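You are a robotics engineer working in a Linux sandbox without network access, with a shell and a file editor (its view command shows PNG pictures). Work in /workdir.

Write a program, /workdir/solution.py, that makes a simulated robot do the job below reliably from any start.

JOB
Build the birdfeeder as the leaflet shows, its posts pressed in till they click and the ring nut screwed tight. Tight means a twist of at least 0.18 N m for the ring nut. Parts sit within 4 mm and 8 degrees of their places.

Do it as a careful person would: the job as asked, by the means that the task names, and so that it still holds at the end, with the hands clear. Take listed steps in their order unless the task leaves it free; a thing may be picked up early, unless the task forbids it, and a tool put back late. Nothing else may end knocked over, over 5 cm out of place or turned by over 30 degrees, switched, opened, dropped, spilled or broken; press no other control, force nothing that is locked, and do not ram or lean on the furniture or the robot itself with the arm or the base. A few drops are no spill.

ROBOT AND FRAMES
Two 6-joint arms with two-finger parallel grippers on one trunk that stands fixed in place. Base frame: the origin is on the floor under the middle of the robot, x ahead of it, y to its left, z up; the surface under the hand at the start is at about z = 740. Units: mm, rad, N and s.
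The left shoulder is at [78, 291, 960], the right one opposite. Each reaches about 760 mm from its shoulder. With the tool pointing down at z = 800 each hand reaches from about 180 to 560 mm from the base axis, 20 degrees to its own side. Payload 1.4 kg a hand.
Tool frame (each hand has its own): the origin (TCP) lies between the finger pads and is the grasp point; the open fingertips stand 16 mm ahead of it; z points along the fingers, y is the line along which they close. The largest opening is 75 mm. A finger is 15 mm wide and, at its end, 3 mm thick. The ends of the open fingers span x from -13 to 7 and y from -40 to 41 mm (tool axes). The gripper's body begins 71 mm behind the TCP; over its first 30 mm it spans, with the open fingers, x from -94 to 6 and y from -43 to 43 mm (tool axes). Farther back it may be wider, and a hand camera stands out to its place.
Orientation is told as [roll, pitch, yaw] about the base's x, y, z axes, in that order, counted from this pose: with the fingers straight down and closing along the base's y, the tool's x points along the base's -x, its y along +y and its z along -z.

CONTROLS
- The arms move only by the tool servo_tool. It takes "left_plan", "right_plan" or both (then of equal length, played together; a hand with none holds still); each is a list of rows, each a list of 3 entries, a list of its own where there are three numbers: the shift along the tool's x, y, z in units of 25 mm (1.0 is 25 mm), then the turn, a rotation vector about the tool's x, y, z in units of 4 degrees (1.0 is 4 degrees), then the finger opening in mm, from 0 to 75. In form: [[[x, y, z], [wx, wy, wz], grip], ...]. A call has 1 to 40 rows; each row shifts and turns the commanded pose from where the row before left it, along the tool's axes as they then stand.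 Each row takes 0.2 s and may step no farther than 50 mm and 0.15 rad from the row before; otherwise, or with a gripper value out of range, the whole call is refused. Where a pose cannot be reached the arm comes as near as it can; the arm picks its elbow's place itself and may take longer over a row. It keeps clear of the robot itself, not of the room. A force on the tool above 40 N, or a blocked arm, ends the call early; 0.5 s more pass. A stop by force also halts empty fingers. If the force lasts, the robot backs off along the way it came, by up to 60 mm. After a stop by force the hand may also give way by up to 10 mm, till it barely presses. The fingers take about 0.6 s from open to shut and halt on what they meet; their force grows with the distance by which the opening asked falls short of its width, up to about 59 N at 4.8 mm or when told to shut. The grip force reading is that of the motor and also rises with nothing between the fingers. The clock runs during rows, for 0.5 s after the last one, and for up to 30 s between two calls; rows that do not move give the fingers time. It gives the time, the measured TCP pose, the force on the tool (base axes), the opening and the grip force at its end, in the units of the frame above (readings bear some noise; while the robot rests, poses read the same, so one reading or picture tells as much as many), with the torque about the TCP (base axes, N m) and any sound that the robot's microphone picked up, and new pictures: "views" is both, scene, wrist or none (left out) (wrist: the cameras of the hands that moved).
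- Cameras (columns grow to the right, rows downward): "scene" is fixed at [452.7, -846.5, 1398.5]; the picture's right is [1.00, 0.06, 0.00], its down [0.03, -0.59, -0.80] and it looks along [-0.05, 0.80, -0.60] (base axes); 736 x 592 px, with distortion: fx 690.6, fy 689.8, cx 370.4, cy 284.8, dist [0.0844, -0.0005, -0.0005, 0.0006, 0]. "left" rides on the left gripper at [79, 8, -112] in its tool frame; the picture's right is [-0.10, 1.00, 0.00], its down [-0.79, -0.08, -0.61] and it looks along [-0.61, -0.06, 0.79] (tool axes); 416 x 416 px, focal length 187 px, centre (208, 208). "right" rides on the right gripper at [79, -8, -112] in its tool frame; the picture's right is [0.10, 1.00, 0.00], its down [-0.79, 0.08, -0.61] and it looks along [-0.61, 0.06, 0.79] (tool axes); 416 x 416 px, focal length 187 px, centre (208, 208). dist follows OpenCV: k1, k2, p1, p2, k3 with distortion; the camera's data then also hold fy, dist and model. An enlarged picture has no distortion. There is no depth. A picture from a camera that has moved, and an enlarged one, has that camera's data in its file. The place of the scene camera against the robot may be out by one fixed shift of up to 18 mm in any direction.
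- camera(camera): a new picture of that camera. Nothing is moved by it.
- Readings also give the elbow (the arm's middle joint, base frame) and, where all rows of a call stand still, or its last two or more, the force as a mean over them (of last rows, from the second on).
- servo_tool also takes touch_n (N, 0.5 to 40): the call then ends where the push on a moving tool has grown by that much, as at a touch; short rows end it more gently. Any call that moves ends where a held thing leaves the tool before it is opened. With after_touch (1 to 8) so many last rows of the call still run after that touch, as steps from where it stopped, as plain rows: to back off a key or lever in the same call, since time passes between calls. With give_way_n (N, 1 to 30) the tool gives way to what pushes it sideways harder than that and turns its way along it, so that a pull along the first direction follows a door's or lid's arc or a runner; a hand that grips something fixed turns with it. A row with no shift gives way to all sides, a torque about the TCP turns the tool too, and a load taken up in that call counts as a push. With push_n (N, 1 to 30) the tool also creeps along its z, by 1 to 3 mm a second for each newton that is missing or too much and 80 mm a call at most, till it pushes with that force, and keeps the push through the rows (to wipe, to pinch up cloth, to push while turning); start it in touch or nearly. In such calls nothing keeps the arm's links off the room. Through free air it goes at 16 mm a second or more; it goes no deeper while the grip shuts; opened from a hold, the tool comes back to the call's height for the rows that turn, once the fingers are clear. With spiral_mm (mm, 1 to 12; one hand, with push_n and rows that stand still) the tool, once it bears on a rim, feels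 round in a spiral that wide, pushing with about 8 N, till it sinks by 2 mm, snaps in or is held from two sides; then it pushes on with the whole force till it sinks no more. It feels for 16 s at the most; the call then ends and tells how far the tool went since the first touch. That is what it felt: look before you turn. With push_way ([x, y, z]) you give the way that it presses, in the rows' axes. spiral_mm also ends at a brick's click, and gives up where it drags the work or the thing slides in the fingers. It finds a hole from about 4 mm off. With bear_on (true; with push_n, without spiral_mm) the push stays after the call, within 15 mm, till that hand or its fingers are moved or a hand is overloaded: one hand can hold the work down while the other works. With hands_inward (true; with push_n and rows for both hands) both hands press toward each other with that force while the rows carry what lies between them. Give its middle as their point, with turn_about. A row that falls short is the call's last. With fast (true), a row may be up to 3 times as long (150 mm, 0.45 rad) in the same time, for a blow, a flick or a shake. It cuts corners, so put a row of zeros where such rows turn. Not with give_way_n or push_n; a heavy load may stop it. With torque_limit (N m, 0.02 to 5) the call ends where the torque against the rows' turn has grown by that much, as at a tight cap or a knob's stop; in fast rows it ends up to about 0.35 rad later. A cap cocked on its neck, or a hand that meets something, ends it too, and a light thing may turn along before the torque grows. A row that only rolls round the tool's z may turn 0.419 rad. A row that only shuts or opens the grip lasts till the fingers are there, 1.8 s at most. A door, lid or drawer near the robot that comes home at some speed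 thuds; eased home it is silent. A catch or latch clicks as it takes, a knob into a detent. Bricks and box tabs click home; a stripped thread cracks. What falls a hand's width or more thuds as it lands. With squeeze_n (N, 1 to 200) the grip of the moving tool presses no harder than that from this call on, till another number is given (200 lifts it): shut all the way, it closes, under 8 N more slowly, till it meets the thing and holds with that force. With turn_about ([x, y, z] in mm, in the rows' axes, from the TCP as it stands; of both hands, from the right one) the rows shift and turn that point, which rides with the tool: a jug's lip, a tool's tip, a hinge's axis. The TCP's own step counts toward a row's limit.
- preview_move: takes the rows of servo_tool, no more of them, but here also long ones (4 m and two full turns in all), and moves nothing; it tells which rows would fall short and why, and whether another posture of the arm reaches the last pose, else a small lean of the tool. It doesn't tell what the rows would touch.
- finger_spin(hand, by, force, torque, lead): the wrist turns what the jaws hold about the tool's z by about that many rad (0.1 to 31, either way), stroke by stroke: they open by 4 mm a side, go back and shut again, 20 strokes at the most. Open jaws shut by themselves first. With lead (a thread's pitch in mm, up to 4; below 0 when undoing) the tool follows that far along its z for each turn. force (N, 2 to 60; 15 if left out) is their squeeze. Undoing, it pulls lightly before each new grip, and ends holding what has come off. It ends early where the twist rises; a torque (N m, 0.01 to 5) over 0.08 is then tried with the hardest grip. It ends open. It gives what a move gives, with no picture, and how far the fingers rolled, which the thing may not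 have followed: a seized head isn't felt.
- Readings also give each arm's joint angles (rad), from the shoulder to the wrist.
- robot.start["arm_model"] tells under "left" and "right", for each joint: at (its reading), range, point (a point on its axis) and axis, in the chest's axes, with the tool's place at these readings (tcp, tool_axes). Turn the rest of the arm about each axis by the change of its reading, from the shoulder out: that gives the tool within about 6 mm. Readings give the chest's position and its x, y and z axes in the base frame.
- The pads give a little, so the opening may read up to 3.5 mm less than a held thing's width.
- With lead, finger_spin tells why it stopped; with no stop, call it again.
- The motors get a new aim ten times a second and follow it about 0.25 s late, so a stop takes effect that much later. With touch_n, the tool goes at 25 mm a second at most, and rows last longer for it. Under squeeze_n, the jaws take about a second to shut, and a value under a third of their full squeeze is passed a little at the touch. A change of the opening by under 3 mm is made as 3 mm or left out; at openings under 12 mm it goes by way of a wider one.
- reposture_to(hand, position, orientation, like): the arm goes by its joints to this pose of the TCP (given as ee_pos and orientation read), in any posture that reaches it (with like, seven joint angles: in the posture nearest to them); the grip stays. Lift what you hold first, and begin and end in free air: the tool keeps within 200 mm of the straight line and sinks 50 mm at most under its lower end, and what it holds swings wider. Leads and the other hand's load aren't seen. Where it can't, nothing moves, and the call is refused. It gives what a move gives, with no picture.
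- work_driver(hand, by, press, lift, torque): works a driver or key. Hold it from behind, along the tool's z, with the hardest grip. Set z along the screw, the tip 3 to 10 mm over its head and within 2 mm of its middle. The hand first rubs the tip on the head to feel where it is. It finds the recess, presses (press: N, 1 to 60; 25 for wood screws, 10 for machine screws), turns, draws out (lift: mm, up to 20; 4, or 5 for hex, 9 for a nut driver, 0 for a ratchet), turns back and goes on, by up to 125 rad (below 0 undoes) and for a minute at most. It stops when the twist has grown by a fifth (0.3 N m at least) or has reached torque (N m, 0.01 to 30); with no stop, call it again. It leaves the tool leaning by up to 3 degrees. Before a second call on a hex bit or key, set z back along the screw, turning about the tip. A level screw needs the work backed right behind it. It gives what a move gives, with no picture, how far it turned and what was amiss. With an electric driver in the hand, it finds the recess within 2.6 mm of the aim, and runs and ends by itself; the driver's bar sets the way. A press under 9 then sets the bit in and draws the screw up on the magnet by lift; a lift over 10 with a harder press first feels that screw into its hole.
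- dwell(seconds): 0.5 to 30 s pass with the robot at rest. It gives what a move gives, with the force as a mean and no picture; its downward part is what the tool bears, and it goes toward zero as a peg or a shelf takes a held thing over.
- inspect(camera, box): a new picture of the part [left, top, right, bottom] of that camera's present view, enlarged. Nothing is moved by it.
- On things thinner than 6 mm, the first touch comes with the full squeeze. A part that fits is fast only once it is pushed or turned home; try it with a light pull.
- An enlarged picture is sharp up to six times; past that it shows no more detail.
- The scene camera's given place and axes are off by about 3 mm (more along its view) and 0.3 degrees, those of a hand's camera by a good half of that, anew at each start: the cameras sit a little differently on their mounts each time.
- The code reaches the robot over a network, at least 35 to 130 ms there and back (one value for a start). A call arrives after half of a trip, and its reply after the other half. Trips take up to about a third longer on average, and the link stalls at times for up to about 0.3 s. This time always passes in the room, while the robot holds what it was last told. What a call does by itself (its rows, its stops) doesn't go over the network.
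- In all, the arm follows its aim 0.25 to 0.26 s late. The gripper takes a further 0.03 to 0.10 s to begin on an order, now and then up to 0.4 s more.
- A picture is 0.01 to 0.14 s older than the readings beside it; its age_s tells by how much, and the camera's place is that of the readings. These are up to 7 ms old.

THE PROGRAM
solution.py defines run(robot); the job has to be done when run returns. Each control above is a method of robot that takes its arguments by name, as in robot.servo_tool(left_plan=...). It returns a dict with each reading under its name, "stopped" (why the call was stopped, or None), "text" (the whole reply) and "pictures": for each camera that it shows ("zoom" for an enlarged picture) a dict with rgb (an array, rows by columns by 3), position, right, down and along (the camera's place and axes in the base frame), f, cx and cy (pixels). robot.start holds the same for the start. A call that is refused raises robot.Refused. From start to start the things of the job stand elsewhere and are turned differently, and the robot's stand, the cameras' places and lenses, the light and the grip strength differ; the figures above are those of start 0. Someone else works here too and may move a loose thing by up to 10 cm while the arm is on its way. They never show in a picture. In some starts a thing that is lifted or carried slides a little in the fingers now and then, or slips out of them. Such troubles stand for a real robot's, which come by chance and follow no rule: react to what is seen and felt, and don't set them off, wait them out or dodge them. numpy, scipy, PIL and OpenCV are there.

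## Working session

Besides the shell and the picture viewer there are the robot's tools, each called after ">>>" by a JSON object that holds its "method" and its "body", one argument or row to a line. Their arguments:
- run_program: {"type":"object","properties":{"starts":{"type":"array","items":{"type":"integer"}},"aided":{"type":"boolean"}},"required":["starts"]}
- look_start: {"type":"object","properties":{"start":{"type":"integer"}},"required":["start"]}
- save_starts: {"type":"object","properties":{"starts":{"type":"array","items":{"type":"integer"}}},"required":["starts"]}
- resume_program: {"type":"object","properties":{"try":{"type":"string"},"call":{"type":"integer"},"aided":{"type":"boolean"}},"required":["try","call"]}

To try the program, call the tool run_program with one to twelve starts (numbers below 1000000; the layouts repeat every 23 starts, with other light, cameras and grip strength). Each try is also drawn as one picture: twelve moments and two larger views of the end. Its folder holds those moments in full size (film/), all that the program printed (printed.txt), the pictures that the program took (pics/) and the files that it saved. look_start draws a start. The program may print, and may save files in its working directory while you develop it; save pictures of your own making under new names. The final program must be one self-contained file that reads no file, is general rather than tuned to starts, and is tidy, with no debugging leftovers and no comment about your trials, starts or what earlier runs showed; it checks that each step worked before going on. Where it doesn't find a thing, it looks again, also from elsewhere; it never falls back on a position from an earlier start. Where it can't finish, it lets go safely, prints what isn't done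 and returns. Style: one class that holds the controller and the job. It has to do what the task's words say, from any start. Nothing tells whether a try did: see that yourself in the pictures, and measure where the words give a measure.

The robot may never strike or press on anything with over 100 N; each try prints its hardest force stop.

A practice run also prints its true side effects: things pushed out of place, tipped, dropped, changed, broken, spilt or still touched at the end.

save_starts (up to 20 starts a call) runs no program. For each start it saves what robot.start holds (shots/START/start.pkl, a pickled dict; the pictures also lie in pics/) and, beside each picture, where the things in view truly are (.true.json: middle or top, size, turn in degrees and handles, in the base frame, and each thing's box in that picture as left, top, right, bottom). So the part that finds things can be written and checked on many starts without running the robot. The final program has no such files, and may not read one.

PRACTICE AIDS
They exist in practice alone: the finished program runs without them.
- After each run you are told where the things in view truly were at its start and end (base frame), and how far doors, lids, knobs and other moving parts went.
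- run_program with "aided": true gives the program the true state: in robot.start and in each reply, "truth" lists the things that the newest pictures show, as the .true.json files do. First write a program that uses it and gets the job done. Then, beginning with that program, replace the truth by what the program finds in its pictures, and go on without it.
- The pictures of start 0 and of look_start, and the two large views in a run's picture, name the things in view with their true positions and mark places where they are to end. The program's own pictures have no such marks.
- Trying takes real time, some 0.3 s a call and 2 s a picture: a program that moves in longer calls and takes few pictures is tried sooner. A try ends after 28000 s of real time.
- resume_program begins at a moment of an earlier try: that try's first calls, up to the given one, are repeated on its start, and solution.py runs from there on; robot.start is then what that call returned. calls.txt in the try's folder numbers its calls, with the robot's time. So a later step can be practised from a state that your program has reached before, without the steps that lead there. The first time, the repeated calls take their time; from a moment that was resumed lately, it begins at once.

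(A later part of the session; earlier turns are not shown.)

```bash
cd /workdir && cat src/b_models.py src/d_plan.py
```

```text
# ---------------------------------------------------------------- shapes

SIGNS = (-1, 1)
CORNERS = list(product(SIGNS, SIGNS))


def line(start, end, count, radius=0.0, core=0.0):
    """Samples of a sharp edge or, given a radius, of a bar that is rounded about a square core."""
    start, end = np.array(start, float), np.array(end, float)
    return [('edges', (*point, *unit(end - start), radius, core))
            for point in np.linspace(start, end, count + 2)[1:-1]]


def circle(x, y, z, r, count):
    return [('edges', (x + r * cos(a), y + r * sin(a), z, -sin(a), cos(a), 0, 0, 0))
            for a in np.arange(count) * 2 * pi / count]


def square(x, y, z, half, count):
    return sum((line((x - half, y + k * half, z), (x + half, y + k * half, z), count)
                + line((x + k * half, y - half, z), (x + k * half, y + half, z), count)
                for k in SIGNS), [])


def risers(x, y, foot, top, half_x, half_y, count):
    return sum((line((x + i * half_x, y + j * half_y, foot), (x + i * half_x, y + j * half_y, top), count)
                for i, j in CORNERS), [])


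def block(x, y, foot, top, half_x, half_y):
    return [('blocks', (x, y, (foot + top) / 2, half_x, half_y, (top - foot) / 2))]


def lathe(x, y, foot, top, foot_r, top_r, count=0):
    """A solid of revolution, with so many samples on each side of its outline."""
    slope = (top_r - foot_r) / (top - foot)
    return [('lathes', (x, y, foot, top, foot_r, slope))] + [
        ('flanks', (x, y, z, foot_r + slope * (z - foot), slope, k))
        for z in np.linspace(foot, top, count + 2)[1:-1] for k in SIGNS]


def shape_of(*pieces):
    """Collects edges for fitting pictures and solids for hiding and for collisions."""
    rows = sum(pieces, [])
    shape = Record(**{name: np.array([row for kind, row in rows if kind == name], float).reshape(-1, width)
                      for name, width in (('edges', 8), ('flanks', 6), ('blocks', 6), ('lathes', 6))})
    bounds = [(b[:3], b[3:]) for b in shape.blocks]
    for x, y, foot, top, r, slope in shape.lathes:
        r = max(r, r + slope * (top - foot))
        bounds.append((np.array([x, y, (foot + top) / 2]), np.array([r, r, (top - foot) / 2])))
    shape.low = np.min([middle - half for middle, half in bounds], 0)
    shape.high = np.max([middle + half for middle, half in bounds], 0)
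    shape.middle = (shape.low + shape.high) / 2
    return shape


def joined(shape, *others):
    """One shape made of this one and of others, given as (shape, pose), that stand square on it."""
    pieces = []
    for part, where in ((shape, np.eye(4)),) + others:
        turn = where[:3, :3]
        pieces += [('edges', (*carry(where, e[:3]), *turn @ e[3:6], *e[6:])) for e in part.edges]
        pieces += [('flanks', (*carry(where, f[:3]), *f[3:])) for f in part.flanks]
        pieces += [('blocks', (*carry(where, b[:3]), *np.abs(turn) @ b[3:])) for b in part.blocks]
        pieces += [('lathes', (*carry(where, c[:3]), c[3] + where[2, 3], *c[4:])) for c in part.lathes]
    return shape_of(pieces)


def hulls(shape):
    """Corner points of each of the shape's solids."""
    angles = np.arange(12) * pi / 6
    return [b[:3] + b[3:] * list(product(SIGNS, repeat=3)) for b in shape.blocks] + [
        np.vstack([np.c_[x + radius * cos(angles), y + radius * sin(angles), np.full(12, z)]
                   for z, radius in ((foot, r), (top, r + slope * (top - foot)))])
        for x, y, foot, top, r, slope in shape.lathes]


def balls_of(shape):
    """Balls that cover the shape, for when it is carried."""
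    pitch = np.clip(np.prod(np.sort(shape.high - shape.low)[1:]) ** 0.5 / 7, 9, 24)
    counts = np.ceil((shape.high - shape.low) / pitch).astype(int)
    cell = (shape.high - shape.low) / counts
    points = shape.low + cell * (np.indices(counts).reshape(3, -1).T + 0.5)
    points = points[distance(shape, points) < 0.45 * pitch]
    return np.c_[points, np.full(len(points), 0.6 * cell.max())]


def distance(shape, points):
    """Signed distance from points in the shape's frame to its solids."""
    p = points[:, None]
    beyond = np.abs(p - shape.blocks[:, :3]) - shape.blocks[:, 3:]
    x, y, foot, top, r, slope = shape.lathes.T
    out, up, height = np.hypot(p[..., 0] - x, p[..., 1] - y) - r, p[..., 2] - foot, top - foot
    nearest = np.clip((out * slope + up) / (1 + slope ** 2), 0, height)
    wall = np.hypot(out - slope * nearest, up - nearest)
    return np.c_[norm(np.maximum(beyond, 0), axis=-1) + np.minimum(beyond.max(-1), 0),
                 np.where(out > slope * np.clip(up, 0, height), wall, np.max([-up, up - height, -wall], 0))].min(1)


FLOOR, RIM, SOCKET_TOP, RING_TOP, ROD_TOP = 8.5, 24.0, 21.9, 16.1, 222.0
POST_SHOULDER, POST_TOP, PANE_TOP, EYE = 125.7, 136.0, 108.0, 28.35


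def base_shape():
    pieces = [square(0, 0, RIM, 115, 36), square(0, 0, RIM, 99, 30), square(0, 0, 0.8, 115, 12),
              risers(0, 0, 0, RIM, 115, 115, 4), block(0, 0, 0, FLOOR, 115, 115),
              lathe(0, 0, FLOOR, 180, 2.95, 2.95, 28), lathe(0, 0, 180, ROD_TOP - 0.8, 2.95, 2.95, 24),
              circle(0, 0, ROD_TOP, 2.2, 16)]
    for k in SIGNS:
        pieces += [block(107 * k, 0, 0, RIM, 8, 115), block(0, 107 * k, 0, RIM, 115, 8),
                   circle(79 * k, -79, RING_TOP, 21.4, 24), circle(79 * k, -79, RING_TOP, 18.4, 24),
                   circle(79 * k, -79, FLOOR, 21.4, 12), lathe(79 * k, -79, FLOOR, RING_TOP, 21.4, 21.4)]
    for i, j in CORNERS:
        x, y = 45 * i, 45 * j
        pieces += [square(x, y, SOCKET_TOP, 13.4, 7), square(x, y, SOCKET_TOP, 9.4, 5),
                   square(x, y, FLOOR, 13.4, 4), risers(x, y, FLOOR, SOCKET_TOP, 13.4, 13.4, 3),
                   block(x, y, 0, SOCKET_TOP, 13.4, 13.4),
                   circle(35 * i, 107 * j, RIM, 3.3, 8), circle(107 * j, 35 * i, RIM, 3.3, 8)]
    return shape_of(*pieces)


def post_shape(half=8.85, groove=2.05):
    pieces = [risers(0, 0, 1, POST_SHOULDER, half, half, 16), square(0, 0, 0, half, 10),
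              risers(0, 0, 15, POST_SHOULDER, groove, half, 7),
              risers(0, 0, 15, POST_SHOULDER, half, groove, 7), block(0, 0, 0, POST_SHOULDER, half, half),
              square(0, 0, 15, half, 4), lathe(0, 0, POST_SHOULDER, POST_TOP, 5, 5, 3), circle(0, 0, POST_TOP, 4.5, 16)]
    for i, j in CORNERS:
        corner = (i * half, j * half, POST_SHOULDER)
        pieces += [line((i * groove, j * half, POST_SHOULDER), corner, 3),
                   line((i * half, j * groove, POST_SHOULDER), corner, 3)]
    return shape_of(*pieces)


def pane_shape(half=39.2, thick=1.4):
    return shape_of(block(0, 0, 0, PANE_TOP, half, thick), risers(0, 0, 0, PANE_TOP, half, thick, 22),
                    *(line((-half, k * thick, z), (half, k * thick, z), 18)
                      for k in SIGNS for z in (0, PANE_TOP)))


def perch_shape(half=52, thick=6, edge=4, bar=36.1, leg=3):
    core, end = thick - edge, half - thick
    pieces = [block(0, 0, bar - thick, bar + thick, end, core), block(0, 0, bar - core, bar + core, end, thick),
              block(0, 0, bar - 4.3, bar + 4.3, half - 2, 4.3), line((-end, 0, bar), (end, 0, bar), 30, edge, core)]
    for k in SIGNS:
        pieces += [lathe(35 * k, 0, 0, bar - thick, leg, leg, 9), circle(35 * k, 0, 0, leg, 10),
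                   line((k * end, -core, bar), (k * end, core, bar), 3, edge, core),
                   line((k * end, 0, bar - core), (k * end, 0, bar + core), 3, edge, core)]
    return shape_of(*pieces)


def frame_shape(outer=59, inner=30.1, top=12):
    middle, half = (outer + inner) / 2, (outer - inner) / 2
    return shape_of(risers(0, 0, 0, top, outer, outer, 3),
                    *(square(0, 0, z, outer, 24) + square(0, 0, z, inner, 12) for z in (0.3, top)),
                    *(block(k * middle, 0, 0, top, half, outer) + block(0, k * middle, 0, top, outer, half)
                      for k in SIGNS),
                    *(circle(45 * i, 45 * j, top, 5.5, 14) for i, j in CORNERS))


def roof_shape(half=85, brim=6, eaves=11, knob=14.9, neck=46.2, top=66.3):
    steps = [(z, half + (knob - half) * (z - eaves) / (neck - eaves)) for z in (eaves, 22, 34)]
    return shape_of(square(0, 0, brim, half, 30), square(0, 0, eaves, half, 30),
                    *(block(0, 0, brim, z, a, a) for z, a in steps), lathe(0, 0, eaves, neck, half, knob),
                    block(0, 0, 0, brim, 29, 29), lathe(0, 0, neck, top, knob, knob, 8),
                    circle(0, 0, top, knob, 30), circle(0, 0, top, 3.5, 16), circle(0, 0, neck, knob, 12))


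def cup_shape(foot=16.6, rim=19.6, top=25.6):
    return shape_of(circle(0, 0, top, rim, 40), circle(0, 0, top + 1, rim - 1.6, 16), circle(0, 0, 0, foot, 30),
                    lathe(0, 0, 0, top, foot, rim, 10), lathe(0, 0, top, top + 1, rim, rim - 1.6))


def barrel_pieces(radius=8.87, length=14.3):
    return [lathe(0, 0, 0, length, radius, radius, 9), lathe(0, 0, length, length + 3, radius, radius - 3, 1),
            circle(0, 0, 0, radius, 28), circle(0, 0, length, radius, 12), circle(0, 0, 0, 3.9, 10)]


def nut_shape(eye=EYE, ring=11.63, wire=3.2):
    pieces = barrel_pieces()
    for a in np.arange(32) * pi / 16:
        x, z = ring * cos(a), eye + ring * sin(a)
        pieces += [[('edges', (x, 0, z, -sin(a), 0, cos(a), wire, 0))]]
    for a in np.arange(12) * pi / 6:
        z = eye + ring * sin(a)
        pieces += [block(ring * cos(a), 0, z - 2, z + 2, 2, wire - 0.5)]
    return shape_of(*pieces)


def rack_shape(near=-233, far=26, half=135, top=18):
    corners = [(near, -half), (far, -half), (far, half), (near, half)]
    return shape_of(block((near + far) / 2, 0, 0, top, (far - near) / 2, half),
                    *(circle(x, y, top, 3.3, 6) for x in (-211, -161) for y in (-105, -35, 35, 105)),
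                    *(line((*corners[k - 1], z), (*corners[k], z), 30) for k in range(4) for z in (0.5, top)))


def fingers_shape(opening):
    pieces = [block(-44, 0, -86, -62, 50, 46)]
    for k in SIGNS:
        tip, heel, root, crest, knee, top = ((x, k * (opening / 2 + y), z) for x, y, z in (
            (5.7, 0.2, 14.6), (-7.3, 0.2, 14.6), (-44.4, 2, -28.1),
            (5.7, 2.9, 13.6), (5.6, 7.6, -12.1), (5.6, 23.7, -50.1)))
        pieces += [line(tip, heel, 6), line(heel, root, 20), line(crest, knee, 14), line(knee, top, 20),
                   line(tip, (*crest[:2], tip[2]), 3)]
    return shape_of(*pieces)


SHAPES = {
    'base': base_shape(), 'rack': rack_shape(), 'post': post_shape(), 'pane': pane_shape(),
    'perch': perch_shape(), 'frame': frame_shape(), 'roof': roof_shape(), 'nut': nut_shape(), 'cup': cup_shape(),
    'cone': shape_of(circle(0, 0, 0, 30, 40), circle(0, 0, 2.85, 30, 40), circle(0, 0, 42, 9, 24),
                     circle(0, 0, 42, 3.66, 16), lathe(0, 0, 0, 2.85, 30, 30),
                     lathe(0, 0, 2.85, 26, 30, 9, 10), lathe(0, 0, 26, 42, 9, 9, 8)),
    'washer': shape_of(circle(0, 0, 5, 13, 40), circle(0, 0, 0, 13, 40), circle(0, 0, 5, 3.54, 20),
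                       lathe(0, 0, 0, 5, 13, 13, 2)),
}
BARREL = shape_of(*barrel_pieces())
CHEST = shape_of(block(0, 0, 770, 872, 168, 470), block(-60, 0, 870, 1900, 110, 90), block(0, 0, 1400, 1900, 200, 200),
                 *(lathe(60, 300 * k, 850, 1000, 75, 75) for k in SIGNS))
LEAFLET = shape_of(block(800, 0, TABLE, 880, 190, 350), block(830, 0, TABLE, 1020, 150, 350))
UNSEEN = {'base': shape_of(block(560, 0, TABLE, TABLE + ROD_TOP, 280, 280)),
          'rack': shape_of(block(550, 0, TABLE, TABLE + POST_TOP, 300, 700))}
RACK_PLACES = {'post': [shift(0, y, 4) for y in (105, 35, -35, -105)],
               'pane': [shift(x, y, 4) @ about(2, pi / 2) for x in (-109, -57) for y in (62, -62)]}
FULL_RACK = joined(SHAPES['rack'], *((SHAPES[kind], place) for kind in RACK_PLACES for place in RACK_PLACES[kind]))

COUNTS = dict(base=1, rack=1, roof=1, frame=1, cone=1, cup=2, perch=4, washer=1, nut=1, post=4)


def yaws(span, pitch):
    return about(2, radians(np.arange(0, span, pitch)))


def attitudes(kind):
    """The ways in which a loose thing may rest on the table, each with the turns that differ."""
    if kind == 'nut':
        rests = [shift(z=z) @ about(0, lean) @ about(2, roll) @ shift(z=-18) for z, lean, roll
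                 in ((8.7, pi / 2, -0.5), (8.7, pi / 2, 0), (8.7, pi / 2, 0.5), (12.4, 1.36, pi / 2))]
        return [yaws(360, 15) @ rest for rest in rests] + [yaws(180, 30)]
    if kind == 'perch':
        return [yaws(180, 10)] + [yaws(180, 10) @ shift(z=6) @ about(0, 1.49 * k) @ shift(z=-36) for k in SIGNS]
    if kind == 'post':
        return [yaws(90, 15), yaws(360, 10) @ shift(z=8.85) @ about(0, pi / 2) @ shift(z=-68)]
    if kind == 'rack':
        return [about(2, radians(np.arange(-30, 31, 6)))]
    return [yaws(90, 9) if kind in ('base', 'roof', 'frame') else yaws(1, 1)]


def rested(kind, where):
    """The pose raised or lowered till the thing rests on the table; the nut also tips till it lies lowest."""
    axis, pivot = unit(np.cross(where[:3, 2], (0, 0, 1))), carry(where, (0, 0, 16))
    poses = np.array([nudged(where, np.r_[0, 0, 0, axis * radians(angle)], pivot)
                      for angle in (range(-25, 26) if kind == 'nut' else [0])])
    lowest = carry(poses, np.vstack(hulls(SHAPES[kind])))[..., 2].min(1)
    return shift(z=TABLE - lowest.max()) @ poses[lowest.argmax()]


def within_reach(point):
    return 150 < point[0] < 800 and abs(point[1]) < 650


# ---------------------------------------------------------------- planning

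HOVER, STROKE_OPENING, TWIST = 50, 50.0, 0.36
PAD = np.array(list(product(np.linspace(-6, 7, 14), np.linspace(-6, 16, 23))))
ROUND = radians(np.arange(0, 360, 15))
TILTS = radians([-35, -25, -12, 0, 12, 24, 35, 45, 55, 65, 78, 90])


def pinch(point, headings, width, depth, cost=0.0, lean=0.0, slope=0.0, upward=(-2, 2), rough=False):
    """Ways to close the fingers on a point of a part, along lines with these headings and this slope.
    Fingers that come with a lean roll the part square to themselves. upward bounds the rise of the tool's x
    in the part's frame. A rough pinch is only good for laying the part elsewhere."""
    return [Record(point=np.array(point, float), width=width, depth=depth, cost=cost, lean=lean, upward=upward,
                   rough=rough, across=unit(np.array([cos(a), sin(a), slope]))) for a in headings]


def kind_of(pinches, turns, mouth, clear=0.0, drop=0.0, throat=4.0, play=0.4):
    """How a part is held, and the turns that leave it alike. Heights above its seat: where it meets
    its guide, where it is clear of the feeder, and from where it may slide home by itself."""
    return Record(pinches=sum(pinches, []), turns=about(2, np.array(turns)), mouth=mouth,
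                  clear=max(clear, mouth), drop=drop, inside=mouth - throat, play=play)


QUARTERS, HALVES, ACROSS = ROUND[::6], ROUND[::12], ROUND[6::12]
SEAT = Record(cone=FLOOR, post=FLOOR, pane=FLOOR + 15, cup=FLOOR, perch=FLOOR, frame=FLOOR + POST_SHOULDER,
              roof=FLOOR + POST_SHOULDER + 6, washer=206.5, nut=217.2)
WASHER_TOP = SEAT.washer + 5
ROD_END = shape_of(lathe(0, 0, SEAT.washer, ROD_TOP - 0.8, 2.9, 2.9, 30), circle(0, 0, ROD_TOP, 2.2, 14))
CROWN = joined(shape_of(lathe(0, 0, SEAT.washer, ROD_TOP, 2.9, 2.9, 14)), (SHAPES['roof'], shift(z=SEAT.roof)))
CAPPED_CROWN = joined(CROWN, (SHAPES['washer'], shift(z=SEAT.washer)))
KINDS = {
    'cone': kind_of([pinch((0, 0, 34.5), ROUND, 18, 7)], ROUND, ROD_TOP - SEAT.cone, drop=130),
    'post': kind_of([pinch((0, 0, 112), QUARTERS, 18, 13), pinch((0, 0, 131.3), ROUND, 10, 4.6, 3)],
                    QUARTERS, SOCKET_TOP - SEAT.post),
    'pane': kind_of([pinch((x, 0, 96), ACROSS, 3, 12, abs(x) / 20) for x in (-28, -14, 0, 14, 28)]
                    + [pinch((x, 0, z), ACROSS, 3, 12, 3) for x in (-28, 28) for z in (66, 81)], HALVES,
                    FLOOR + POST_TOP - SEAT.pane, drop=70, throat=14.5),
    'cup': kind_of([pinch((0, 0, 25), ROUND, 39, 9), pinch((0, 0, 25), ROUND, 39, 6, 2)],
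                   ROUND, RIM - SEAT.cup, throat=12, play=1.5),
    'perch': kind_of([pinch((x, 0, 36), ACROSS, 12, 8, abs(x) / 20 + 12 * abs(sin(2 * lean)), lean)
                      for x in (-40, -20, 0, 20, 40) for lean in radians([0, 14, -14, 28, -28])]
                     + [pinch((15 * i, 0, 36), [0], 12, 5.2, slope=1e3 * j) for i, j in CORNERS],
                     HALVES, RIM - SEAT.perch),
    'frame': kind_of([pinch((44.5 * cos(a) - x * sin(a), 44.5 * sin(a) + x * cos(a), 6), HALVES + a, 29, 5,
                            abs(x) / 10) for a in QUARTERS for x in (-14, 0, 14)],
                     QUARTERS, POST_TOP - POST_SHOULDER, ROD_TOP - SEAT.frame),
    'roof': kind_of([pinch((0, 0, 56.5), ROUND, 29, 9)], QUARTERS, ROD_TOP - SEAT.roof, throat=12),
    'washer': kind_of([pinch((0, 0, 2.5), ROUND, 26, 2.5)], ROUND, ROD_TOP - SEAT.washer),
    'nut': kind_of([pinch((0, 0, 7), ROUND, 17.7, 6.5, upward=(0.5, 2)), pinch((0, 0, EYE + 3), ACROSS, 6.2, 9),
                    pinch((0, 0, 2.5), ROUND, 17.7, 5.5, 1, upward=(-2, -0.5), rough=True)]
                   + [pinch((0, 0, EYE), HALVES, 28.8, 6, 6 + 8 * abs(slope), slope=slope, rough=True)
                      for slope in (-0.75, -0.55, -0.3, 0, 0.3, 0.55, 0.75)],
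                   ROUND, ROD_TOP - SEAT.nut, throat=3, play=1.5),
}


def seats(kind):
    """Where the parts of a kind belong, in the base's frame."""
    places = {'post': [about(2, a) @ shift(45, 45) for a in QUARTERS],
              'pane': [about(2, a) @ shift(0, 45) for a in QUARTERS],
              'perch': [about(2, a) @ shift(0, 107) for a in QUARTERS],
              'cup': [shift(79 * k, -79) for k in SIGNS]}.get(kind, [np.eye(4)])
    return [place @ shift(z=getattr(SEAT, kind)) for place in places]


def pad_poses(below, above):
    """Tool poses, one for each tilt, whose pads reach so far below the origin and lie evenly about it."""
    frames = about(1, pi - TILTS)
    ahead, up = (frames[:, k, (0, 2)] @ PAD.T for k in (0, 2))
    lowest = up.min(1)
    touching = up <= lowest[:, None] + below + above
    return shift(-(ahead * touching).sum(1) / touching.sum(1), 0, -lowest - below) @ frames


def ways_to_take(kind, where, rough=False):
    """Tool poses for taking a part that lies at where, with the fingertips kept above the table,
    and the grips that come of them; both in the part's frame."""
    rows = []
    for way in KINDS[kind].pinches:
        point, across = carry(where, way.point), where[:3, :3] @ way.across
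        if abs(across[2]) < 0.135 and way.rough <= rough:
            tools = pad_poses(min(way.depth, point[2] - TABLE - 0.8), way.depth)
            square_on = inv(where) @ shift(*point) @ about(2, np.arctan2(-across[0], across[1]))
            rows += [(pick, grip, way.width, way.cost + abs(tilt - 0.15) * 2)
                     for pick, grip, tilt in zip(square_on @ about(0, way.lean) @ tools, square_on @ tools, TILTS)
                     if way.upward[0] < grip[2, 0] < way.upward[1]]
    picks, grips, widths, costs = (np.array([row[k] for row in rows], float) for k in range(4))
    return Record(picks=picks.reshape(-1, 4, 4), grips=grips.reshape(-1, 4, 4), widths=widths, costs=costs)


def clearance(balls, obstacles, enough=30.0):
    """For each set of balls, how near it comes to the table or to a (shape, pose) obstacle."""
    points, radii = balls[..., :3].reshape(-1, 3), balls[..., 3].ravel()
    room = np.minimum(points[:, 2] - radii - TABLE + np.where(radii < 5, 10, 0), enough)
    for shape, where in obstacles:
        reach = np.abs(where[:3, :3]) @ (shape.high - shape.low) / 2 + enough
        near = np.arange(len(points))
        for axis, middle in zip((1, 0, 2), carry(where, shape.middle)[[1, 0, 2]]):
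            near = near[np.abs(points[near, axis] - middle) < reach[axis] + radii[near]]
        if len(near):
            room[near] = np.minimum(room[near], distance(shape, carry(inv(where), points[near])) - radii[near])
    return room.reshape(balls.shape[:-1]).min(-1)


def merit(model, tools, openings, obstacles, enough=7.0):
    """How well the arm can stand at tool poses: up to enough, and -inf where it can't."""
    rows = np.c_[tools.reshape(-1, 16), np.broadcast_to(openings, tools.shape[:-2]).ravel()]
    joints = joints_for(model, tools.reshape(-1, 4, 4))
    spare, out = leeway(joints), np.full(len(rows), -np.inf)
    usable = np.flatnonzero(spare > 0.09)
    _, first, same = np.unique(np.round(rows[usable] @ np.sqrt(np.arange(2, 19)), 5),
                               return_index=True, return_inverse=True)
    first = usable[first]
    for opening in np.unique(rows[first, 16]):
        chosen = first[rows[first, 16] == opening]
        for part in np.array_split(chosen, len(chosen) // 300 + 1):
            out[part] = clearance(arm_balls(model, joints[part], hand_balls(model.side, opening)), obstacles, enough)
    out[usable] = out[first][same]
    stretch = np.maximum(norm(rows[:, (3, 7)] - model.root[:2, 3], axis=1) - 400, 0)
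    out = np.where(out > 1, out - 16 * np.maximum(0.3 - spare, 0) - 0.012 * stretch, -np.inf)
    return out.reshape(tools.shape[:-2])


def opening_for(width):
    return np.clip(width + 12.0, 25, 75)


def headroom(kind, where, tools):
    """How far tool poses must be raised for the fingertips to be clear above the part."""
    tips = carry(tools, [(7, 0, 16), (-6, 0, 16)])[..., 2].min(-1)
    return carry(where, np.vstack(hulls(SHAPES[kind])))[:, 2].max() + 7 - tips


def pick_merits(model, ways, kind, where, obstacles):
    """How well the arm can take a part that lies at where, and lift it, in each of the ways."""
    tools, openings = where @ ways.picks, opening_for(ways.widths)
    value = merit(model, tools, openings, obstacles + [(SHAPES[kind], where)], 4) + 3
    for heights in np.linspace(0, np.maximum(headroom(kind, where, tools) + 15, HOVER), 4):
        good = np.isfinite(value)
        value[good] = np.minimum(value[good], merit(model, (shift(z=heights) @ tools)[good], openings[good], obstacles))
    eyes = (shift(z=HOVER) @ tools @ shift(79, 0, -112))[:, :3, 3]
    return value - ways.costs - 6 * hidden(CHEST, carry(where, SHAPES[kind].middle), eyes, 8)


def place_merits(model, grips, widths, goals, obstacles, kind=None):
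    """For each grip and goal, the merit of coming down to it, and the height to let go at.
    The goals are the seats of a kind of part, or else places on the table."""
    hover, drop = (KINDS[kind].clear + 20, KINDS[kind].drop) if kind else (HOVER, 0)
    tools = goals[None] @ grips[:, None]
    openings = np.broadcast_to(widths[:, None] + 7.0, tools.shape[:2])
    value = np.full(tools.shape[:2], np.inf)
    best, release = -value, np.zeros_like(value)
    for height in np.linspace(hover, 0, int(hover // 14) + 2):
        good = value > -np.inf
        value[good] = np.minimum(value[good], merit(model, shift(z=height) @ tools[good], openings[good], obstacles))
        if height <= drop:
            better = value - height / 10 > best
            best[better], release[better] = value[better] - height / 10, height
    return best, release


def widest_stroke(model, foot, obstacles):
    """The worth of the best clockwise stroke round the ring of the nut on the rod, and its tool poses from the nut's foot."""
    tools = yaws(360, 5)[::-1, None] @ shift(z=EYE) @ pad_poses(8, 8)
    value = np.minimum(*(merit(model, shift(*foot + (0, 0, z)) @ tools, STROKE_OPENING, obstacles) for z in (0, 8)))
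    value = np.minimum.accumulate([np.roll(value, -k, 0) for k in range(31)]) + np.arange(31)[:, None, None]
    length, first, tilt = np.unravel_index(value.argmax(), value.shape)
    return value.max(), np.roll(tools[:, tilt], -first, 0)[:length + 1]


def route(model, start, goal, tool_balls, obstacles, random):
    """Corner points of a way through the joints' space that keeps clear of things, or None."""
    def room(joints):
        return clearance(arm_balls(model, joints, tool_balls), obstacles, 16)

    ends = np.array([start, goal])
    at_ends = room(ends)

    def clear(joints):
        away = norm((joints[:, None] - ends) * LEVERS, axis=2)
        return room(joints) >= np.minimum((at_ends - 1 + 0.12 * away).min(1), 15)

    def passable(a, b):
        return clear(np.linspace(a, b, int(norm((b - a) * LEVERS) / 9) + 2)).all()

    if passable(start, goal):
        return ends
    tools = links(model, ends)[3]
    nodes = [ends] + [joints_for(model, away) for step in (25, 60, 110, 170)
                      for away in (shift(z=step) @ tools, tools @ shift(z=-step))]
    for count, spread in ((0, 0), (20, 60), (60, 100), (150, 150)):
        between = start + np.outer(random.uniform(-0.2, 1.2, count).clip(0, 1), goal - start) - (0, 0.25, 0.15, 0, 0, 0)
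        nodes.append(between + random.normal(size=(count, 6)) * spread / np.maximum(LEVERS, 300))
        points = np.vstack(nodes)[2:].clip(LOW + 0.09, HIGH - 0.09)
        points = np.vstack([ends, points[clear(points)]])
        cost = norm((points[:, None] - points) * LEVERS, axis=2) + 20
        proven = set()
        for _ in range(250):
            before = dijkstra(cost, indices=1, return_predecessors=True)[1]
            way = [0]
            while way[-1] > 1 or way == [0]:
                way.append(before[way[-1]])
            if way[-1] < 0:
                break
            for edge in zip(way, way[1:]):
                if edge not in proven and not passable(*points[list(edge)]):
                    cost[edge] = cost[edge[::-1]] = np.inf
                    cost[list(edge)] += 10
                    break
                proven.add(edge)
            else:
                return points[way]
    return None
```

```bash
cd /workdir && cat src/e_class.py
```

```text
# ---------------------------------------------------------------- the job

class GivenUp(Exception):
    pass


class Builder:
    """Moves the arms, keeps track of the parts and builds the feeder. A step that fails raises RuntimeError."""

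    def __init__(self, robot):
        self.robot, self.reading = robot, robot.start
        self.random = np.random.default_rng(0)
        self.things, self.glimpses, self.flaws, self.arms = [], [], [], []
        self.task = self.datum = None
        self.clicks = self.failures = 0
        for name, side in (('left', 1), ('right', -1)):
            arm = Record(name=name, side=side, plain=arm_model(side), model=arm_model(side), opening=75.0,
                         load=None, parked=False, free_height=TABLE, table=None, sightings=[])
            arm.aim = arm.read = read_pose(robot.start, name)
            arm.mount = arm.first_mount = arm.told_mount = inv(arm.read) @ camera_pose(robot.start['pictures'][name])
            self.arms.append(arm)

    # ------------------------------------------------------------ where things are

    def note(self, reply):
        self.reading = reply
        self.clicks += 'snap' in reply.get('heard', '')
        for arm in self.arms:
            arm.read = read_pose(reply, arm.name)

    def joints(self, arm):
        return joints_for(arm.plain, arm.read)

    def tool(self, arm):
        return links(arm.model, self.joints(arm))[3]

    def width(self, arm):
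        return self.reading[arm.name + '_width']

    def carried(self, arm, *without):
        """Balls that cover the hand and its load, in the tool's frame."""
        balls = hand_balls(arm.side, max(self.width(arm), arm.opening))
        if arm.load is None or any(arm.load is thing for thing in without):
            return balls
        return np.vstack([balls, placed_balls(inv(arm.load.grip), balls_of(SHAPES[arm.load.kind]))])

    def balls(self, arm, *without):
        return arm_balls(arm.model, self.joints(arm), self.carried(arm, *without))

    def other(self, arm):
        return self.arms[arm is self.arms[0]]

    def free_arm(self, point):
        """The arm on the point's side, unless it has a load."""
        arm = self.arms[int(point[1] < 0)]
        return self.other(arm) if arm.load else arm

    def all_of(self, kind):
        return [thing for thing in self.things if thing.kind == kind and not thing.lost]

    @property
    def base(self):
        return self.things[0]

    def missing(self):
        return [kind for kind, count in COUNTS.items() if len(self.all_of(kind)) < count]

    def add(self, kind, where, holder=None):
        """Notes a thing that was found, which may be one that had been lost."""
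        lost = [thing for thing in self.things if thing.kind == kind and thing.lost]
        if lost:
            lost[0].holder = None
            return self.move(lost[0], where)
        thing = Record(kind=kind, pose=where, holder=holder, grip=None, lost=False)
        self.things.insert(0 if kind == 'base' else len(self.things), thing)
        for part, places in RACK_PLACES.items() if kind == 'rack' else ():
            for place in places:
                self.add(part, where @ place, thing)

    def move(self, thing, where):
        """Notes that a thing, with all that it holds, stands at where."""
        for part in self.things:
            if part.holder is thing:
                part.pose = where @ inv(thing.pose) @ part.pose
        thing.pose, thing.lost = where, False

    def standing(self, *without):
        """The things that stand about, as (shape, pose)."""
        return [(SHAPES[thing.kind], thing.pose) for thing in self.things
                if thing.grip is None and not thing.lost and not (thing.holder or thing).lost
                and not any(thing is other for other in without)]

    def screens(self, *without):
        """What may hide things from a camera."""
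        return self.standing(*without) + [(CHEST, np.eye(4))]

    def whole(self, thing):
        """A thing's shape together with the parts that stand firmly in it, and all of these things."""
        parts = [part for part in self.things if part.holder is thing]
        kinds = [part.kind for part in parts]
        if 'roof' in kinds:
            return CAPPED_CROWN if 'washer' in kinds else CROWN, [thing] + [part for part in parts if part.kind != 'nut']
        parts = [part for part in parts if part.kind == 'post' or thing.kind == 'rack']
        return joined(SHAPES[thing.kind], *((SHAPES[part.kind], inv(thing.pose) @ part.pose) for part in parts)), [thing] + parts

    def expected(self, kind):
        """The shape that a missing thing of this kind should show."""
        lost = [thing for thing in self.things if thing.kind == kind and thing.lost]
        return self.whole(lost[0])[0] if lost else FULL_RACK if kind == 'rack' else SHAPES[kind]

    def obstacles(self, arm=None, *without):
        """What the arms must keep clear of; for one arm, the other arm too."""
        shapes = [shape for kind, shape in UNSEEN.items() if not self.all_of(kind)]
        lost = [(SHAPES[thing.kind], thing.pose) for thing in self.things if thing.lost or (thing.holder or thing).lost]
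        if arm:
            balls = self.balls(self.other(arm), *without)
            shapes.append(shape_of(*(lathe(x, y, z - r, z + r, r, r) for x, y, z, r in balls)))
        return self.screens(*without) + lost + [(shape, np.eye(4)) for shape in shapes]

    # ------------------------------------------------------------ moving

    def play(self, arm, aims, pace=48.0, **options):
        """Sends the hand through commanded poses, by at most pace mm a row. Returns whether it was stopped short."""
        poses, arm.parked = [arm.aim], False
        for aim in aims:
            start, step = poses[-1], gap(poses[-1], aim)
            count = int(max(norm(step[:3]) / pace, norm(step[3:]) / 0.14)) + 1
            poses += [nudged(start, step * k / count, start[:3, 3]) for k in range(1, count + 1)]
        for first in range(0, len(poses) - 1, 40):
            part = np.array(poses[first:first + 41])
            rows = [[list(step[:3, 3] / 25), list(turn_of(step) / radians(4)), float(arm.opening)]
                    for step in inv(part[:-1]) @ part[1:]]
            self.note(self.robot.servo_tool(**{arm.name + '_plan': rows}, **options))
            arm.aim = part[-1]
            if self.reading['stopped'] or 'out of reach' in self.reading['text']:
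                arm.aim = arm.read
                return True
        return False

    def glide(self, arm, aim, pace=20.0, **options):
        """Moves the commanded pose straight to aim."""
        return self.play(arm, [aim], pace, **options)

    def aim_for(self, arm, tool):
        return links(arm.plain, joints_for(arm.model, tool))[3]

    def reach(self, arm, tool, pace=20.0, **options):
        """Moves the hand straight to a true pose."""
        return self.glide(arm, self.aim_for(arm, tool), pace, **options)

    def creep(self, arm, step, rows=3):
        """Moves the commanded joints slowly by a step."""
        start = joints_for(arm.plain, arm.aim)
        return self.play(arm, links(arm.plain, np.linspace(start, start + step, rows + 1)[1:])[3])

    def lack(self, arm, tool):
        return joints_for(arm.model, tool) - self.joints(arm)

    def step(self, arm, tool, rise=0.0, gain=1.0):
        """Moves briskly to a true pose, making up for the arm's lag. The joints stick least if the
        hand is on its way down already, or else rises first."""
        if norm((arm.aim - arm.read)[:3, 3]) > 20:
            raise RuntimeError('the %s hand is held back' % arm.name)
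        aim = links(arm.plain, joints_for(arm.plain, arm.aim) + gain * self.lack(arm, tool))[3]
        change = gap(arm.aim, shift(z=rise) @ aim)
        if norm(change[:3]) > 35 or norm(change[3:]) > 0.1:
            self.glide(arm, shift(z=max(rise, 8)) @ aim, 12)
        if self.play(arm, [shift(z=height) @ aim for height in ((rise, rise, rise / 2, 0) if rise else (0,))]):
            raise RuntimeError('the %s hand met something' % arm.name)

    def travel(self, arm, tool):
        """Takes the hand and its load to a true pose, round whatever is in the way."""
        corners = route(arm.model, self.joints(arm), joints_for(arm.model, tool), self.carried(arm),
                        self.obstacles(arm), self.random)
        if corners is None:
            raise RuntimeError('there is no free way for the %s hand' % arm.name)
        aims = links(arm.plain, np.vstack([np.linspace(a, b, 200) for a, b in zip(corners, corners[1:])]))[3]
        steps = inv(aims[:-1]) @ aims[1:]
        effort = np.maximum(norm(steps[:, :3, 3], axis=1) / 36, norm(turn_of(steps), axis=1) / 0.125)
        effort = np.r_[0, np.cumsum(effort)]
        to_corner = np.abs(effort[:, None] - np.r_[effort[::200], effort[-1]]).min(1)
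        rows = np.r_[0, np.cumsum(np.diff(effort) / np.minimum(0.25 + 0.75 * to_corner[1:], 1))]
        picks = np.searchsorted(rows, np.linspace(0, rows[-1], int(rows[-1]) + 2)[1:]).clip(0, len(aims) - 1)
        slack, arm.free_height = gap(arm.aim, aims[0]), TABLE
        if norm(slack[:3]) > 8 or norm(slack[3:]) > 0.02:
            self.glide(arm, aims[0])
        if self.play(arm, aims[np.r_[picks, -1]]):
            raise RuntimeError('the %s arm was stopped on its way' % arm.name)
        arm.free_height = tool[2, 3]

    def set_fingers(self, arm, opening, squeeze=200):
        arm.opening = opening
        self.play(arm, [arm.aim], squeeze_n=squeeze)

    def park(self, arm):
        if not arm.parked:
            self.travel(arm, shift(250, 440 * arm.side, 1030) @ pointing(0.4 * arm.side, 0.25))
            arm.parked = True

    # ------------------------------------------------------------ looking

    def look(self, arm, points=None):
        """A picture from the hand's camera, enlarged round the points if any are given."""
        if points is None:
            picture = self.robot.camera(camera=arm.name)['pictures'][arm.name]
        else:
            spots = pixels(self.lens(arm), points).clip(0, PICTURE)
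            half = np.clip(np.ptp(spots, axis=0).max() / 2 + 4, PICTURE / 12, PICTURE / 2)
            middle = ((spots.min(0) + spots.max(0)) / 2).clip(half, PICTURE - half)
            box = np.r_[middle - half, middle + half].clip(0, PICTURE)
            picture = self.robot.inspect(camera=arm.name, box=[float(side) for side in box])['pictures']['zoom']
        arm.read = camera_pose(picture) @ inv(arm.told_mount)
        own, other = placed_balls(self.tool(arm), hand_balls(arm.side, self.width(arm))), self.other(arm)
        return view_of(picture, self.tool(arm) @ arm.mount, np.vstack([own, self.balls(other, other.load)]))

    def lens(self, arm):
        whole = self.robot.start['pictures'][arm.name]
        return Record(camera=self.tool(arm) @ arm.mount, f=whole['f'], centre=(whole['cx'], whole['cy']))

    def look_at(self, arm, kind, poses, margin):
        """An enlarged picture of a thing that has one of these poses, give or take the margin."""
        corners = np.vstack(hulls(FULL_RACK if kind == 'rack' else SHAPES[kind]))
        if kind == 'base':
            corners = corners[corners[:, 2] <= RIM]
        corners = carry(np.array(poses), corners).reshape(-1, 3)
        return self.look(arm, np.vstack([corners + (margin * i, margin * j, 0) for i, j in CORNERS]))

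    def gazes(self, arm, point, distances, tilts=range(-10, 40, 15), asides=(0,), alone=False):
        """Free poses from which the hand's camera has the point above the fingertips, the nearest first.
        If alone, the other arm is left out of account."""
        azimuth = np.arctan2(point[1] - 300 * arm.side, point[0] - 60)
        heading, tilt, far, aside = np.array(list(product(radians(range(-80, 81, 20)), radians(tilts),
                                                          distances, asides))).T
        seen = arm.mount[:3, 3] + far[:, None] * unit(np.outer(aside, (0, 1, 0)) + (-0.24, 0, 0.97))
        tools = shift(*point) @ pointing(azimuth + heading, tilt) @ shift(*-seen.T)
        eyes = (tools @ arm.mount)[:, :3, 3]
        good = merit(arm.model, tools, 75, self.obstacles(None if alone else arm) + [(LEAFLET, np.eye(4))], 25) > 20
        good &= tools[:, 2, 3] > TABLE + 100
        for shape, where in self.screens(*self.all_of('base')):
            if shape.high[2] > 100:
                good &= ~hidden(shape, carry(inv(where), point), carry(inv(where), eyes), 6)
        tools = tools[good]
        return tools[np.argsort(norm((joints_for(arm.model, tools) - self.joints(arm)) * LEVERS, axis=1))]

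    def face(self, arm, point, distances, variety=1):
        """Brings the empty hand to look at a point, from one of so many poses. Returns whether it can."""
        tools = self.gazes(arm, point, distances)[:variety]
        if len(tools):
            arm.opening = 75.0
            self.travel(arm, self.random.choice(tools))
        return len(tools) > 0

    def patches(self, view, table, kind):
        """Guesses at things of this kind in the view, apart from the things that are known."""
        masks, free = colours(view, table)
        known = np.zeros(free.shape, np.uint8)
        for shape, where in self.standing():
            for corners in hulls(shape) if shape is not SHAPES['rack'] or kind in ('nut', 'washer') else ():
                spots = pixels(view, carry(where, corners)).clip(-2000, 2000)
                cv2.fillConvexPoly(known, cv2.convexHull(np.int32(spots)), 1)
        known = cv2.dilate(known, np.ones((int(view.f / 45) | 1,) * 2, np.uint8)) > 0
        solids = hulls(self.expected(kind))[{'rack': slice(1, None), 'perch': slice(3)}.get(kind, slice(None))]
        return guesses(view, masks[kind] & ~known, free & ~known, solids, attitudes(kind)) if solids else []

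    def identify(self, arm, kind, guesses):
        """Looks closely at the guesses for a patch. Returns the fit if such a thing truly is there."""
        view = self.look_at(arm, kind, [guess.pose for guess in guesses], 12)
        patches = self.patches(view, arm.table, kind)
        if not patches:
            return None
        starts = [option.pose for option in patches[0]]
        if kind == 'base':
            starts = starts[0] @ yaws(360, 90)
        shape, views = self.expected(kind), [shadowless(view) if kind == 'nut' else view]
        depth, tilt = {'nut': (3, 10), 'base': (10, 3), 'rack': (10, 3)}.get(kind, (4, 1.5))
        spread = (12, 12, depth, tilt, tilt, 8)
        found = max((fit(views, shape, start, spread, self.screens(), 14, reaches=FAR) for start in starts),
                    key=lambda result: result.count * result.quality ** 2)
        if kind in UNSEEN and found.quality < 0.8 and patches[0][0].score > 0.5:
            found = max((locate(views, shape, start, spread, self.screens(), shape.middle, 45) for start in starts),
                        key=lambda result: result.count * result.quality ** 2)
        found.score = patches[0][0].score
        middle, eye = carry(found.pose, SHAPES[kind].middle), view.camera[:3, 3]
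        score, quality = {'nut': (0.6, 0.45), 'base': (0.3, 0.72), 'rack': (0.3, 0.72)}.get(kind, (0.3, 0.62))
        likely = found.score > score and found.quality > quality
        apart = clearance(np.r_[middle, 0][None, None], self.standing())[0] > 1
        if not (likely and apart and within_reach(middle) and found.count > len(shape.edges) / 4):
            return None
        again = any(kind == other and norm(middle - spot) < 12 and norm(eye - place) > 60
                    for other, spot, place in self.glimpses)
        self.glimpses.append((kind, middle, eye))
        return found if again or kind in UNSEEN or found.score * found.quality > 0.5 else None

    def scan(self, arm, kinds):
        """Adds the things of these kinds that the hand's camera can make out from where it is."""
        view = self.look(arm)
        arm.table = table_tint(view)
        for kind in kinds:
            for options in self.patches(view, arm.table, kind)[:COUNTS[kind] + 1]:
                middle = carry(options[0].pose, SHAPES[kind].middle)
                near = norm((middle - view.camera[:3, 3])[:2]) < 1.7 * (view.camera[2, 3] - TABLE)
                if kind in self.missing() and options[0].score > 0.25 and within_reach(middle) and near:
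                    found = self.identify(arm, kind, options)
                    if found:
                        self.add(kind, found.pose)
        return view

    def search(self, kinds, near=(400, 0)):
        """Looks over the table, beginning near a place, till no thing of these kinds is missing."""
        spots = [np.array([x, y, TABLE]) for x in (240, 400, 560, 700) for y in range(-525, 526, 150)]
        for variety in (1, 30):
            unseen = list(spots)
            while unseen and set(kinds) & set(self.missing()):
                unseen.sort(key=lambda spot: norm(spot[:2] - near))
                spot = unseen.pop(0)
                arm = self.free_arm(spot)
                self.park(self.other(arm))
                if self.face(arm, spot, (270, 320, 380, 450), variety):
                    view = self.scan(arm, [kind for kind in self.missing() if kind in kinds])
                    unseen = [spot for spot in unseen if norm(spot - view.camera[:3, 3]) > 400 or not in_sight(
                        view, spot + [(70 * i, 70 * j, 40) for i, j in CORNERS], self.standing()).all()]
        return not set(kinds) & set(self.missing())

    # ------------------------------------------------------------ calibrating

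    def calibrate_mount(self, arm):
        """Finds the camera's true place on the hand from its view of the fingers."""
        tool = self.tool(arm)
        view = self.look(arm, carry(tool, [(7, -48, 16), (7, 48, 16), (7, 0, -30)]))
        view.camera, view.balls = arm.mount, view.balls[:0]
        found = fit([view], fingers_shape(self.width(arm)), np.eye(4), (3, 3, 3, 0.15, 0.15, 0.15),
                    search=14, anchor=np.zeros(3), reaches=FAR)
        if found.quality > 0.75:
            arm.mount = arm.first_mount = inv(found.pose) @ arm.mount
        return found.quality > 0.75

    def calibrate(self, arm, landmark, count):
        """Finds how the arm truly stands against its readings, from views of a thing on the table."""
        self.park(self.other(arm))
        shape = SHAPES[landmark.kind]
        sightings, tried = [], [self.joints(arm)]
        while len(sightings) < count and len(tried) < 3 * count:
            middle = carry(landmark.pose, (*shape.middle[:2], 20))
            tools = self.gazes(arm, middle, (250, 300, 360), range(-10, 60, 15))
            if not len(tools):
                break
            joints = joints_for(arm.model, tools)
            novelty = norm((joints[:, None] - tried) * (1, 1, 1, 1, 1, 0.5), axis=2).min(1)
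            choice = (novelty - np.linspace(0, 0.3, len(tools))).argmax() if len(tried) > 1 else 0
            self.travel(arm, tools[choice])
            tried.append(joints[choice])
            view = self.look_at(arm, landmark.kind, [landmark.pose], 15 if sightings or arm.sightings else 40)
            found = locate([view], shape, landmark.pose, (20, 20, 20, 4, 4, 4), self.standing(landmark), shape.middle,
                           15 if sightings else 50, 0.7)
            if found.quality < 0.5:
                self.refind(landmark, arm)
            if found.quality < 0.7 or found.count < len(shape.edges) / 3:
                continue
            spread = 0.5 if landmark is self.base else 1.2
            sightings.append((self.joints(arm), inv(view.camera) @ found.pose, len(arm.sightings), spread))
            model, mount, misses = calibration(arm.side, arm.first_mount, arm.sightings + sightings, self.datum)
            if misses[len(arm.sightings):].max() > 4.5 * spread:
                sightings = []
                self.move(landmark, level(found.pose))
            else:
                arm.model, arm.mount = model, mount
                self.move(landmark, level(self.tool(arm) @ mount @ sightings[-1][1]))
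        arm.sightings += sightings
        return len(sightings) == count

    def refind(self, thing, arm):
        """Looks for a thing that isn't where it was."""
        thing.lost = True
        self.scan(arm, [thing.kind])
        if not self.search([thing.kind], thing.pose[:2, 3]):
            raise RuntimeError('the %s cannot be found' % thing.kind)

    def strayed(self, thing):
        """Looks all over the table for a thing that can't be made out in its place. Returns whether it lies there."""
        thing.lost = True
        try:
            self.search([thing.kind], thing.pose[:2, 3])
            return not thing.lost
        finally:
            thing.lost = False

    def find_base(self, arm):
        """Finds the feeder anew from afar, in case it has been moved."""
        shape, parts = self.whole(self.base)
        for variety in (1, 10, 30, 30):
            if self.face(arm, carry(self.base.pose, (0, 0, 60)), (330, 400, 470), variety):
                view = self.look(arm, carry(self.base.pose, padded(np.array([(0, 0, 60)]), 170)))
                found = locate([view], shape, level(self.base.pose), (40, 40, 4, 1.3, 1.3, 12), self.screens(*parts),
                               shape.middle, 110, 0.72)
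                if found.quality > 0.72 and found.count > 80:
                    return self.move(self.base, found.pose)
            self.park(self.other(arm))
        self.strayed(self.base)

    def survey(self):
        """Finds the parts, and calibrates both arms against the base."""
        self.datum = None
        for arm in self.arms:
            arm.model, arm.mount, arm.sightings = arm.plain, arm.first_mount, []
            self.park(arm)
            for heading in (0.8, -0.3, 1.2):
                if self.calibrate_mount(arm):
                    break
                self.travel(arm, shift(250, 440 * arm.side, 1030) @ pointing(heading * arm.side, 0.1))
        if not self.search(['base', 'rack']):
            raise RuntimeError('the base and the rack cannot be found')
        left, right = self.arms
        for arm in (right, left):
            if not self.calibrate(arm, self.base, 7):
                raise RuntimeError('the base cannot be seen well')
            if arm is right:
                self.datum = self.base.pose
        self.park(left)
        self.find_base(right)
        if norm(gap(self.datum, self.base.pose)[:2]) > 6:
            raise RuntimeError('the base was moved while the arms were being calibrated')
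        self.calibrate(right, self.all_of('rack')[0], 3)
        self.search(['frame', 'roof'], (450, 400))
        for thing in (self.all_of('frame') + self.all_of('roof'))[:1]:
            self.calibrate(self.free_arm(thing.pose[:3, 3]), thing, 3)
        self.search(COUNTS, (300, 500))
```

```bash
cd /workdir && cat top.sh; cat dev/x_job.py | head -120; ls runs | tail -15
```

```text
#!/bin/bash
# top.sh RUN KIND [n]: log from the first install of KIND
awk "/install $2/{f=1} f" runs/$1/log.txt | grep -v "measure_load $\|-> None\|CHECKPOINT\|line_up $\|offset\|watch  $\|take $\|plan  *$\|grasp $\|lower $\|enter $\|seated $\|redirect" | sed -E 's/ lag.*//; s/ [0-9]+s [0-9]*w\]/]/; s/ +/ /g; s/\[ /[/g; s/ \]/]/g; s/([0-9]\.[0-9])[0-9]/\1/g' | cut -c1-${4:-150} | head -${3:-60}
_ti=Builder.install
def install(b,kind):
    b.p=b.task if any(a.load for a in b.arms) else None; r=_ti(b,kind); checkpoint('placed '+kind); return r
Builder.install=install
_take=Builder.grasp
def grasp(b,p): b.p=p; return _take(b,p)
Builder.grasp=grasp
wrap('line_up',lambda b,r,p:checkpoint('lined '+p.thing.kind)); wrap('install'); wrap('screw'); wrap('hand_over'); wrap('take'); wrap('withdraw')
for name in ('seated','strayed','redirect','find_base'): wrap(name,lambda b,r,*p:log('  ->',r))
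_rec=Builder.recover
def recover(b):
    e=sys.exc_info()[1]
    if type(e) is not RuntimeError: log('BUG',traceback.format_exc())
    checkpoint('trouble'); b.trouble=getattr(b,'trouble',0)+1
    for a in b.arms: b.look(a)
    log('TROUBLE',e,[(t['name'],t['centre'],t.get('tilt')) for t in DEV.proxy.truth or [] if b.task and b.task.thing.kind in t['name']]); _rec(b)
Builder.recover=recover
wrap('nut_height',lambda b,r,*a:log('  h %.2f'%r))
_survey=Builder.survey
def run(robot):
    b,resumed=begin(robot)
    def survey(b):
        if not resumed: _survey(b); checkpoint('survey')
    Builder.survey=survey
    try: b.build(); log('END',b.flaws)
    except Exception: log(traceback.format_exc()); print('EXC'); checkpoint('exc')
048_start7
048_start8
048_start9
049_start0
049_start1
049_start10
049_start11
049_start2
049_start3
049_start4
049_start5
049_start6
049_start7
049_start8
049_start9
```

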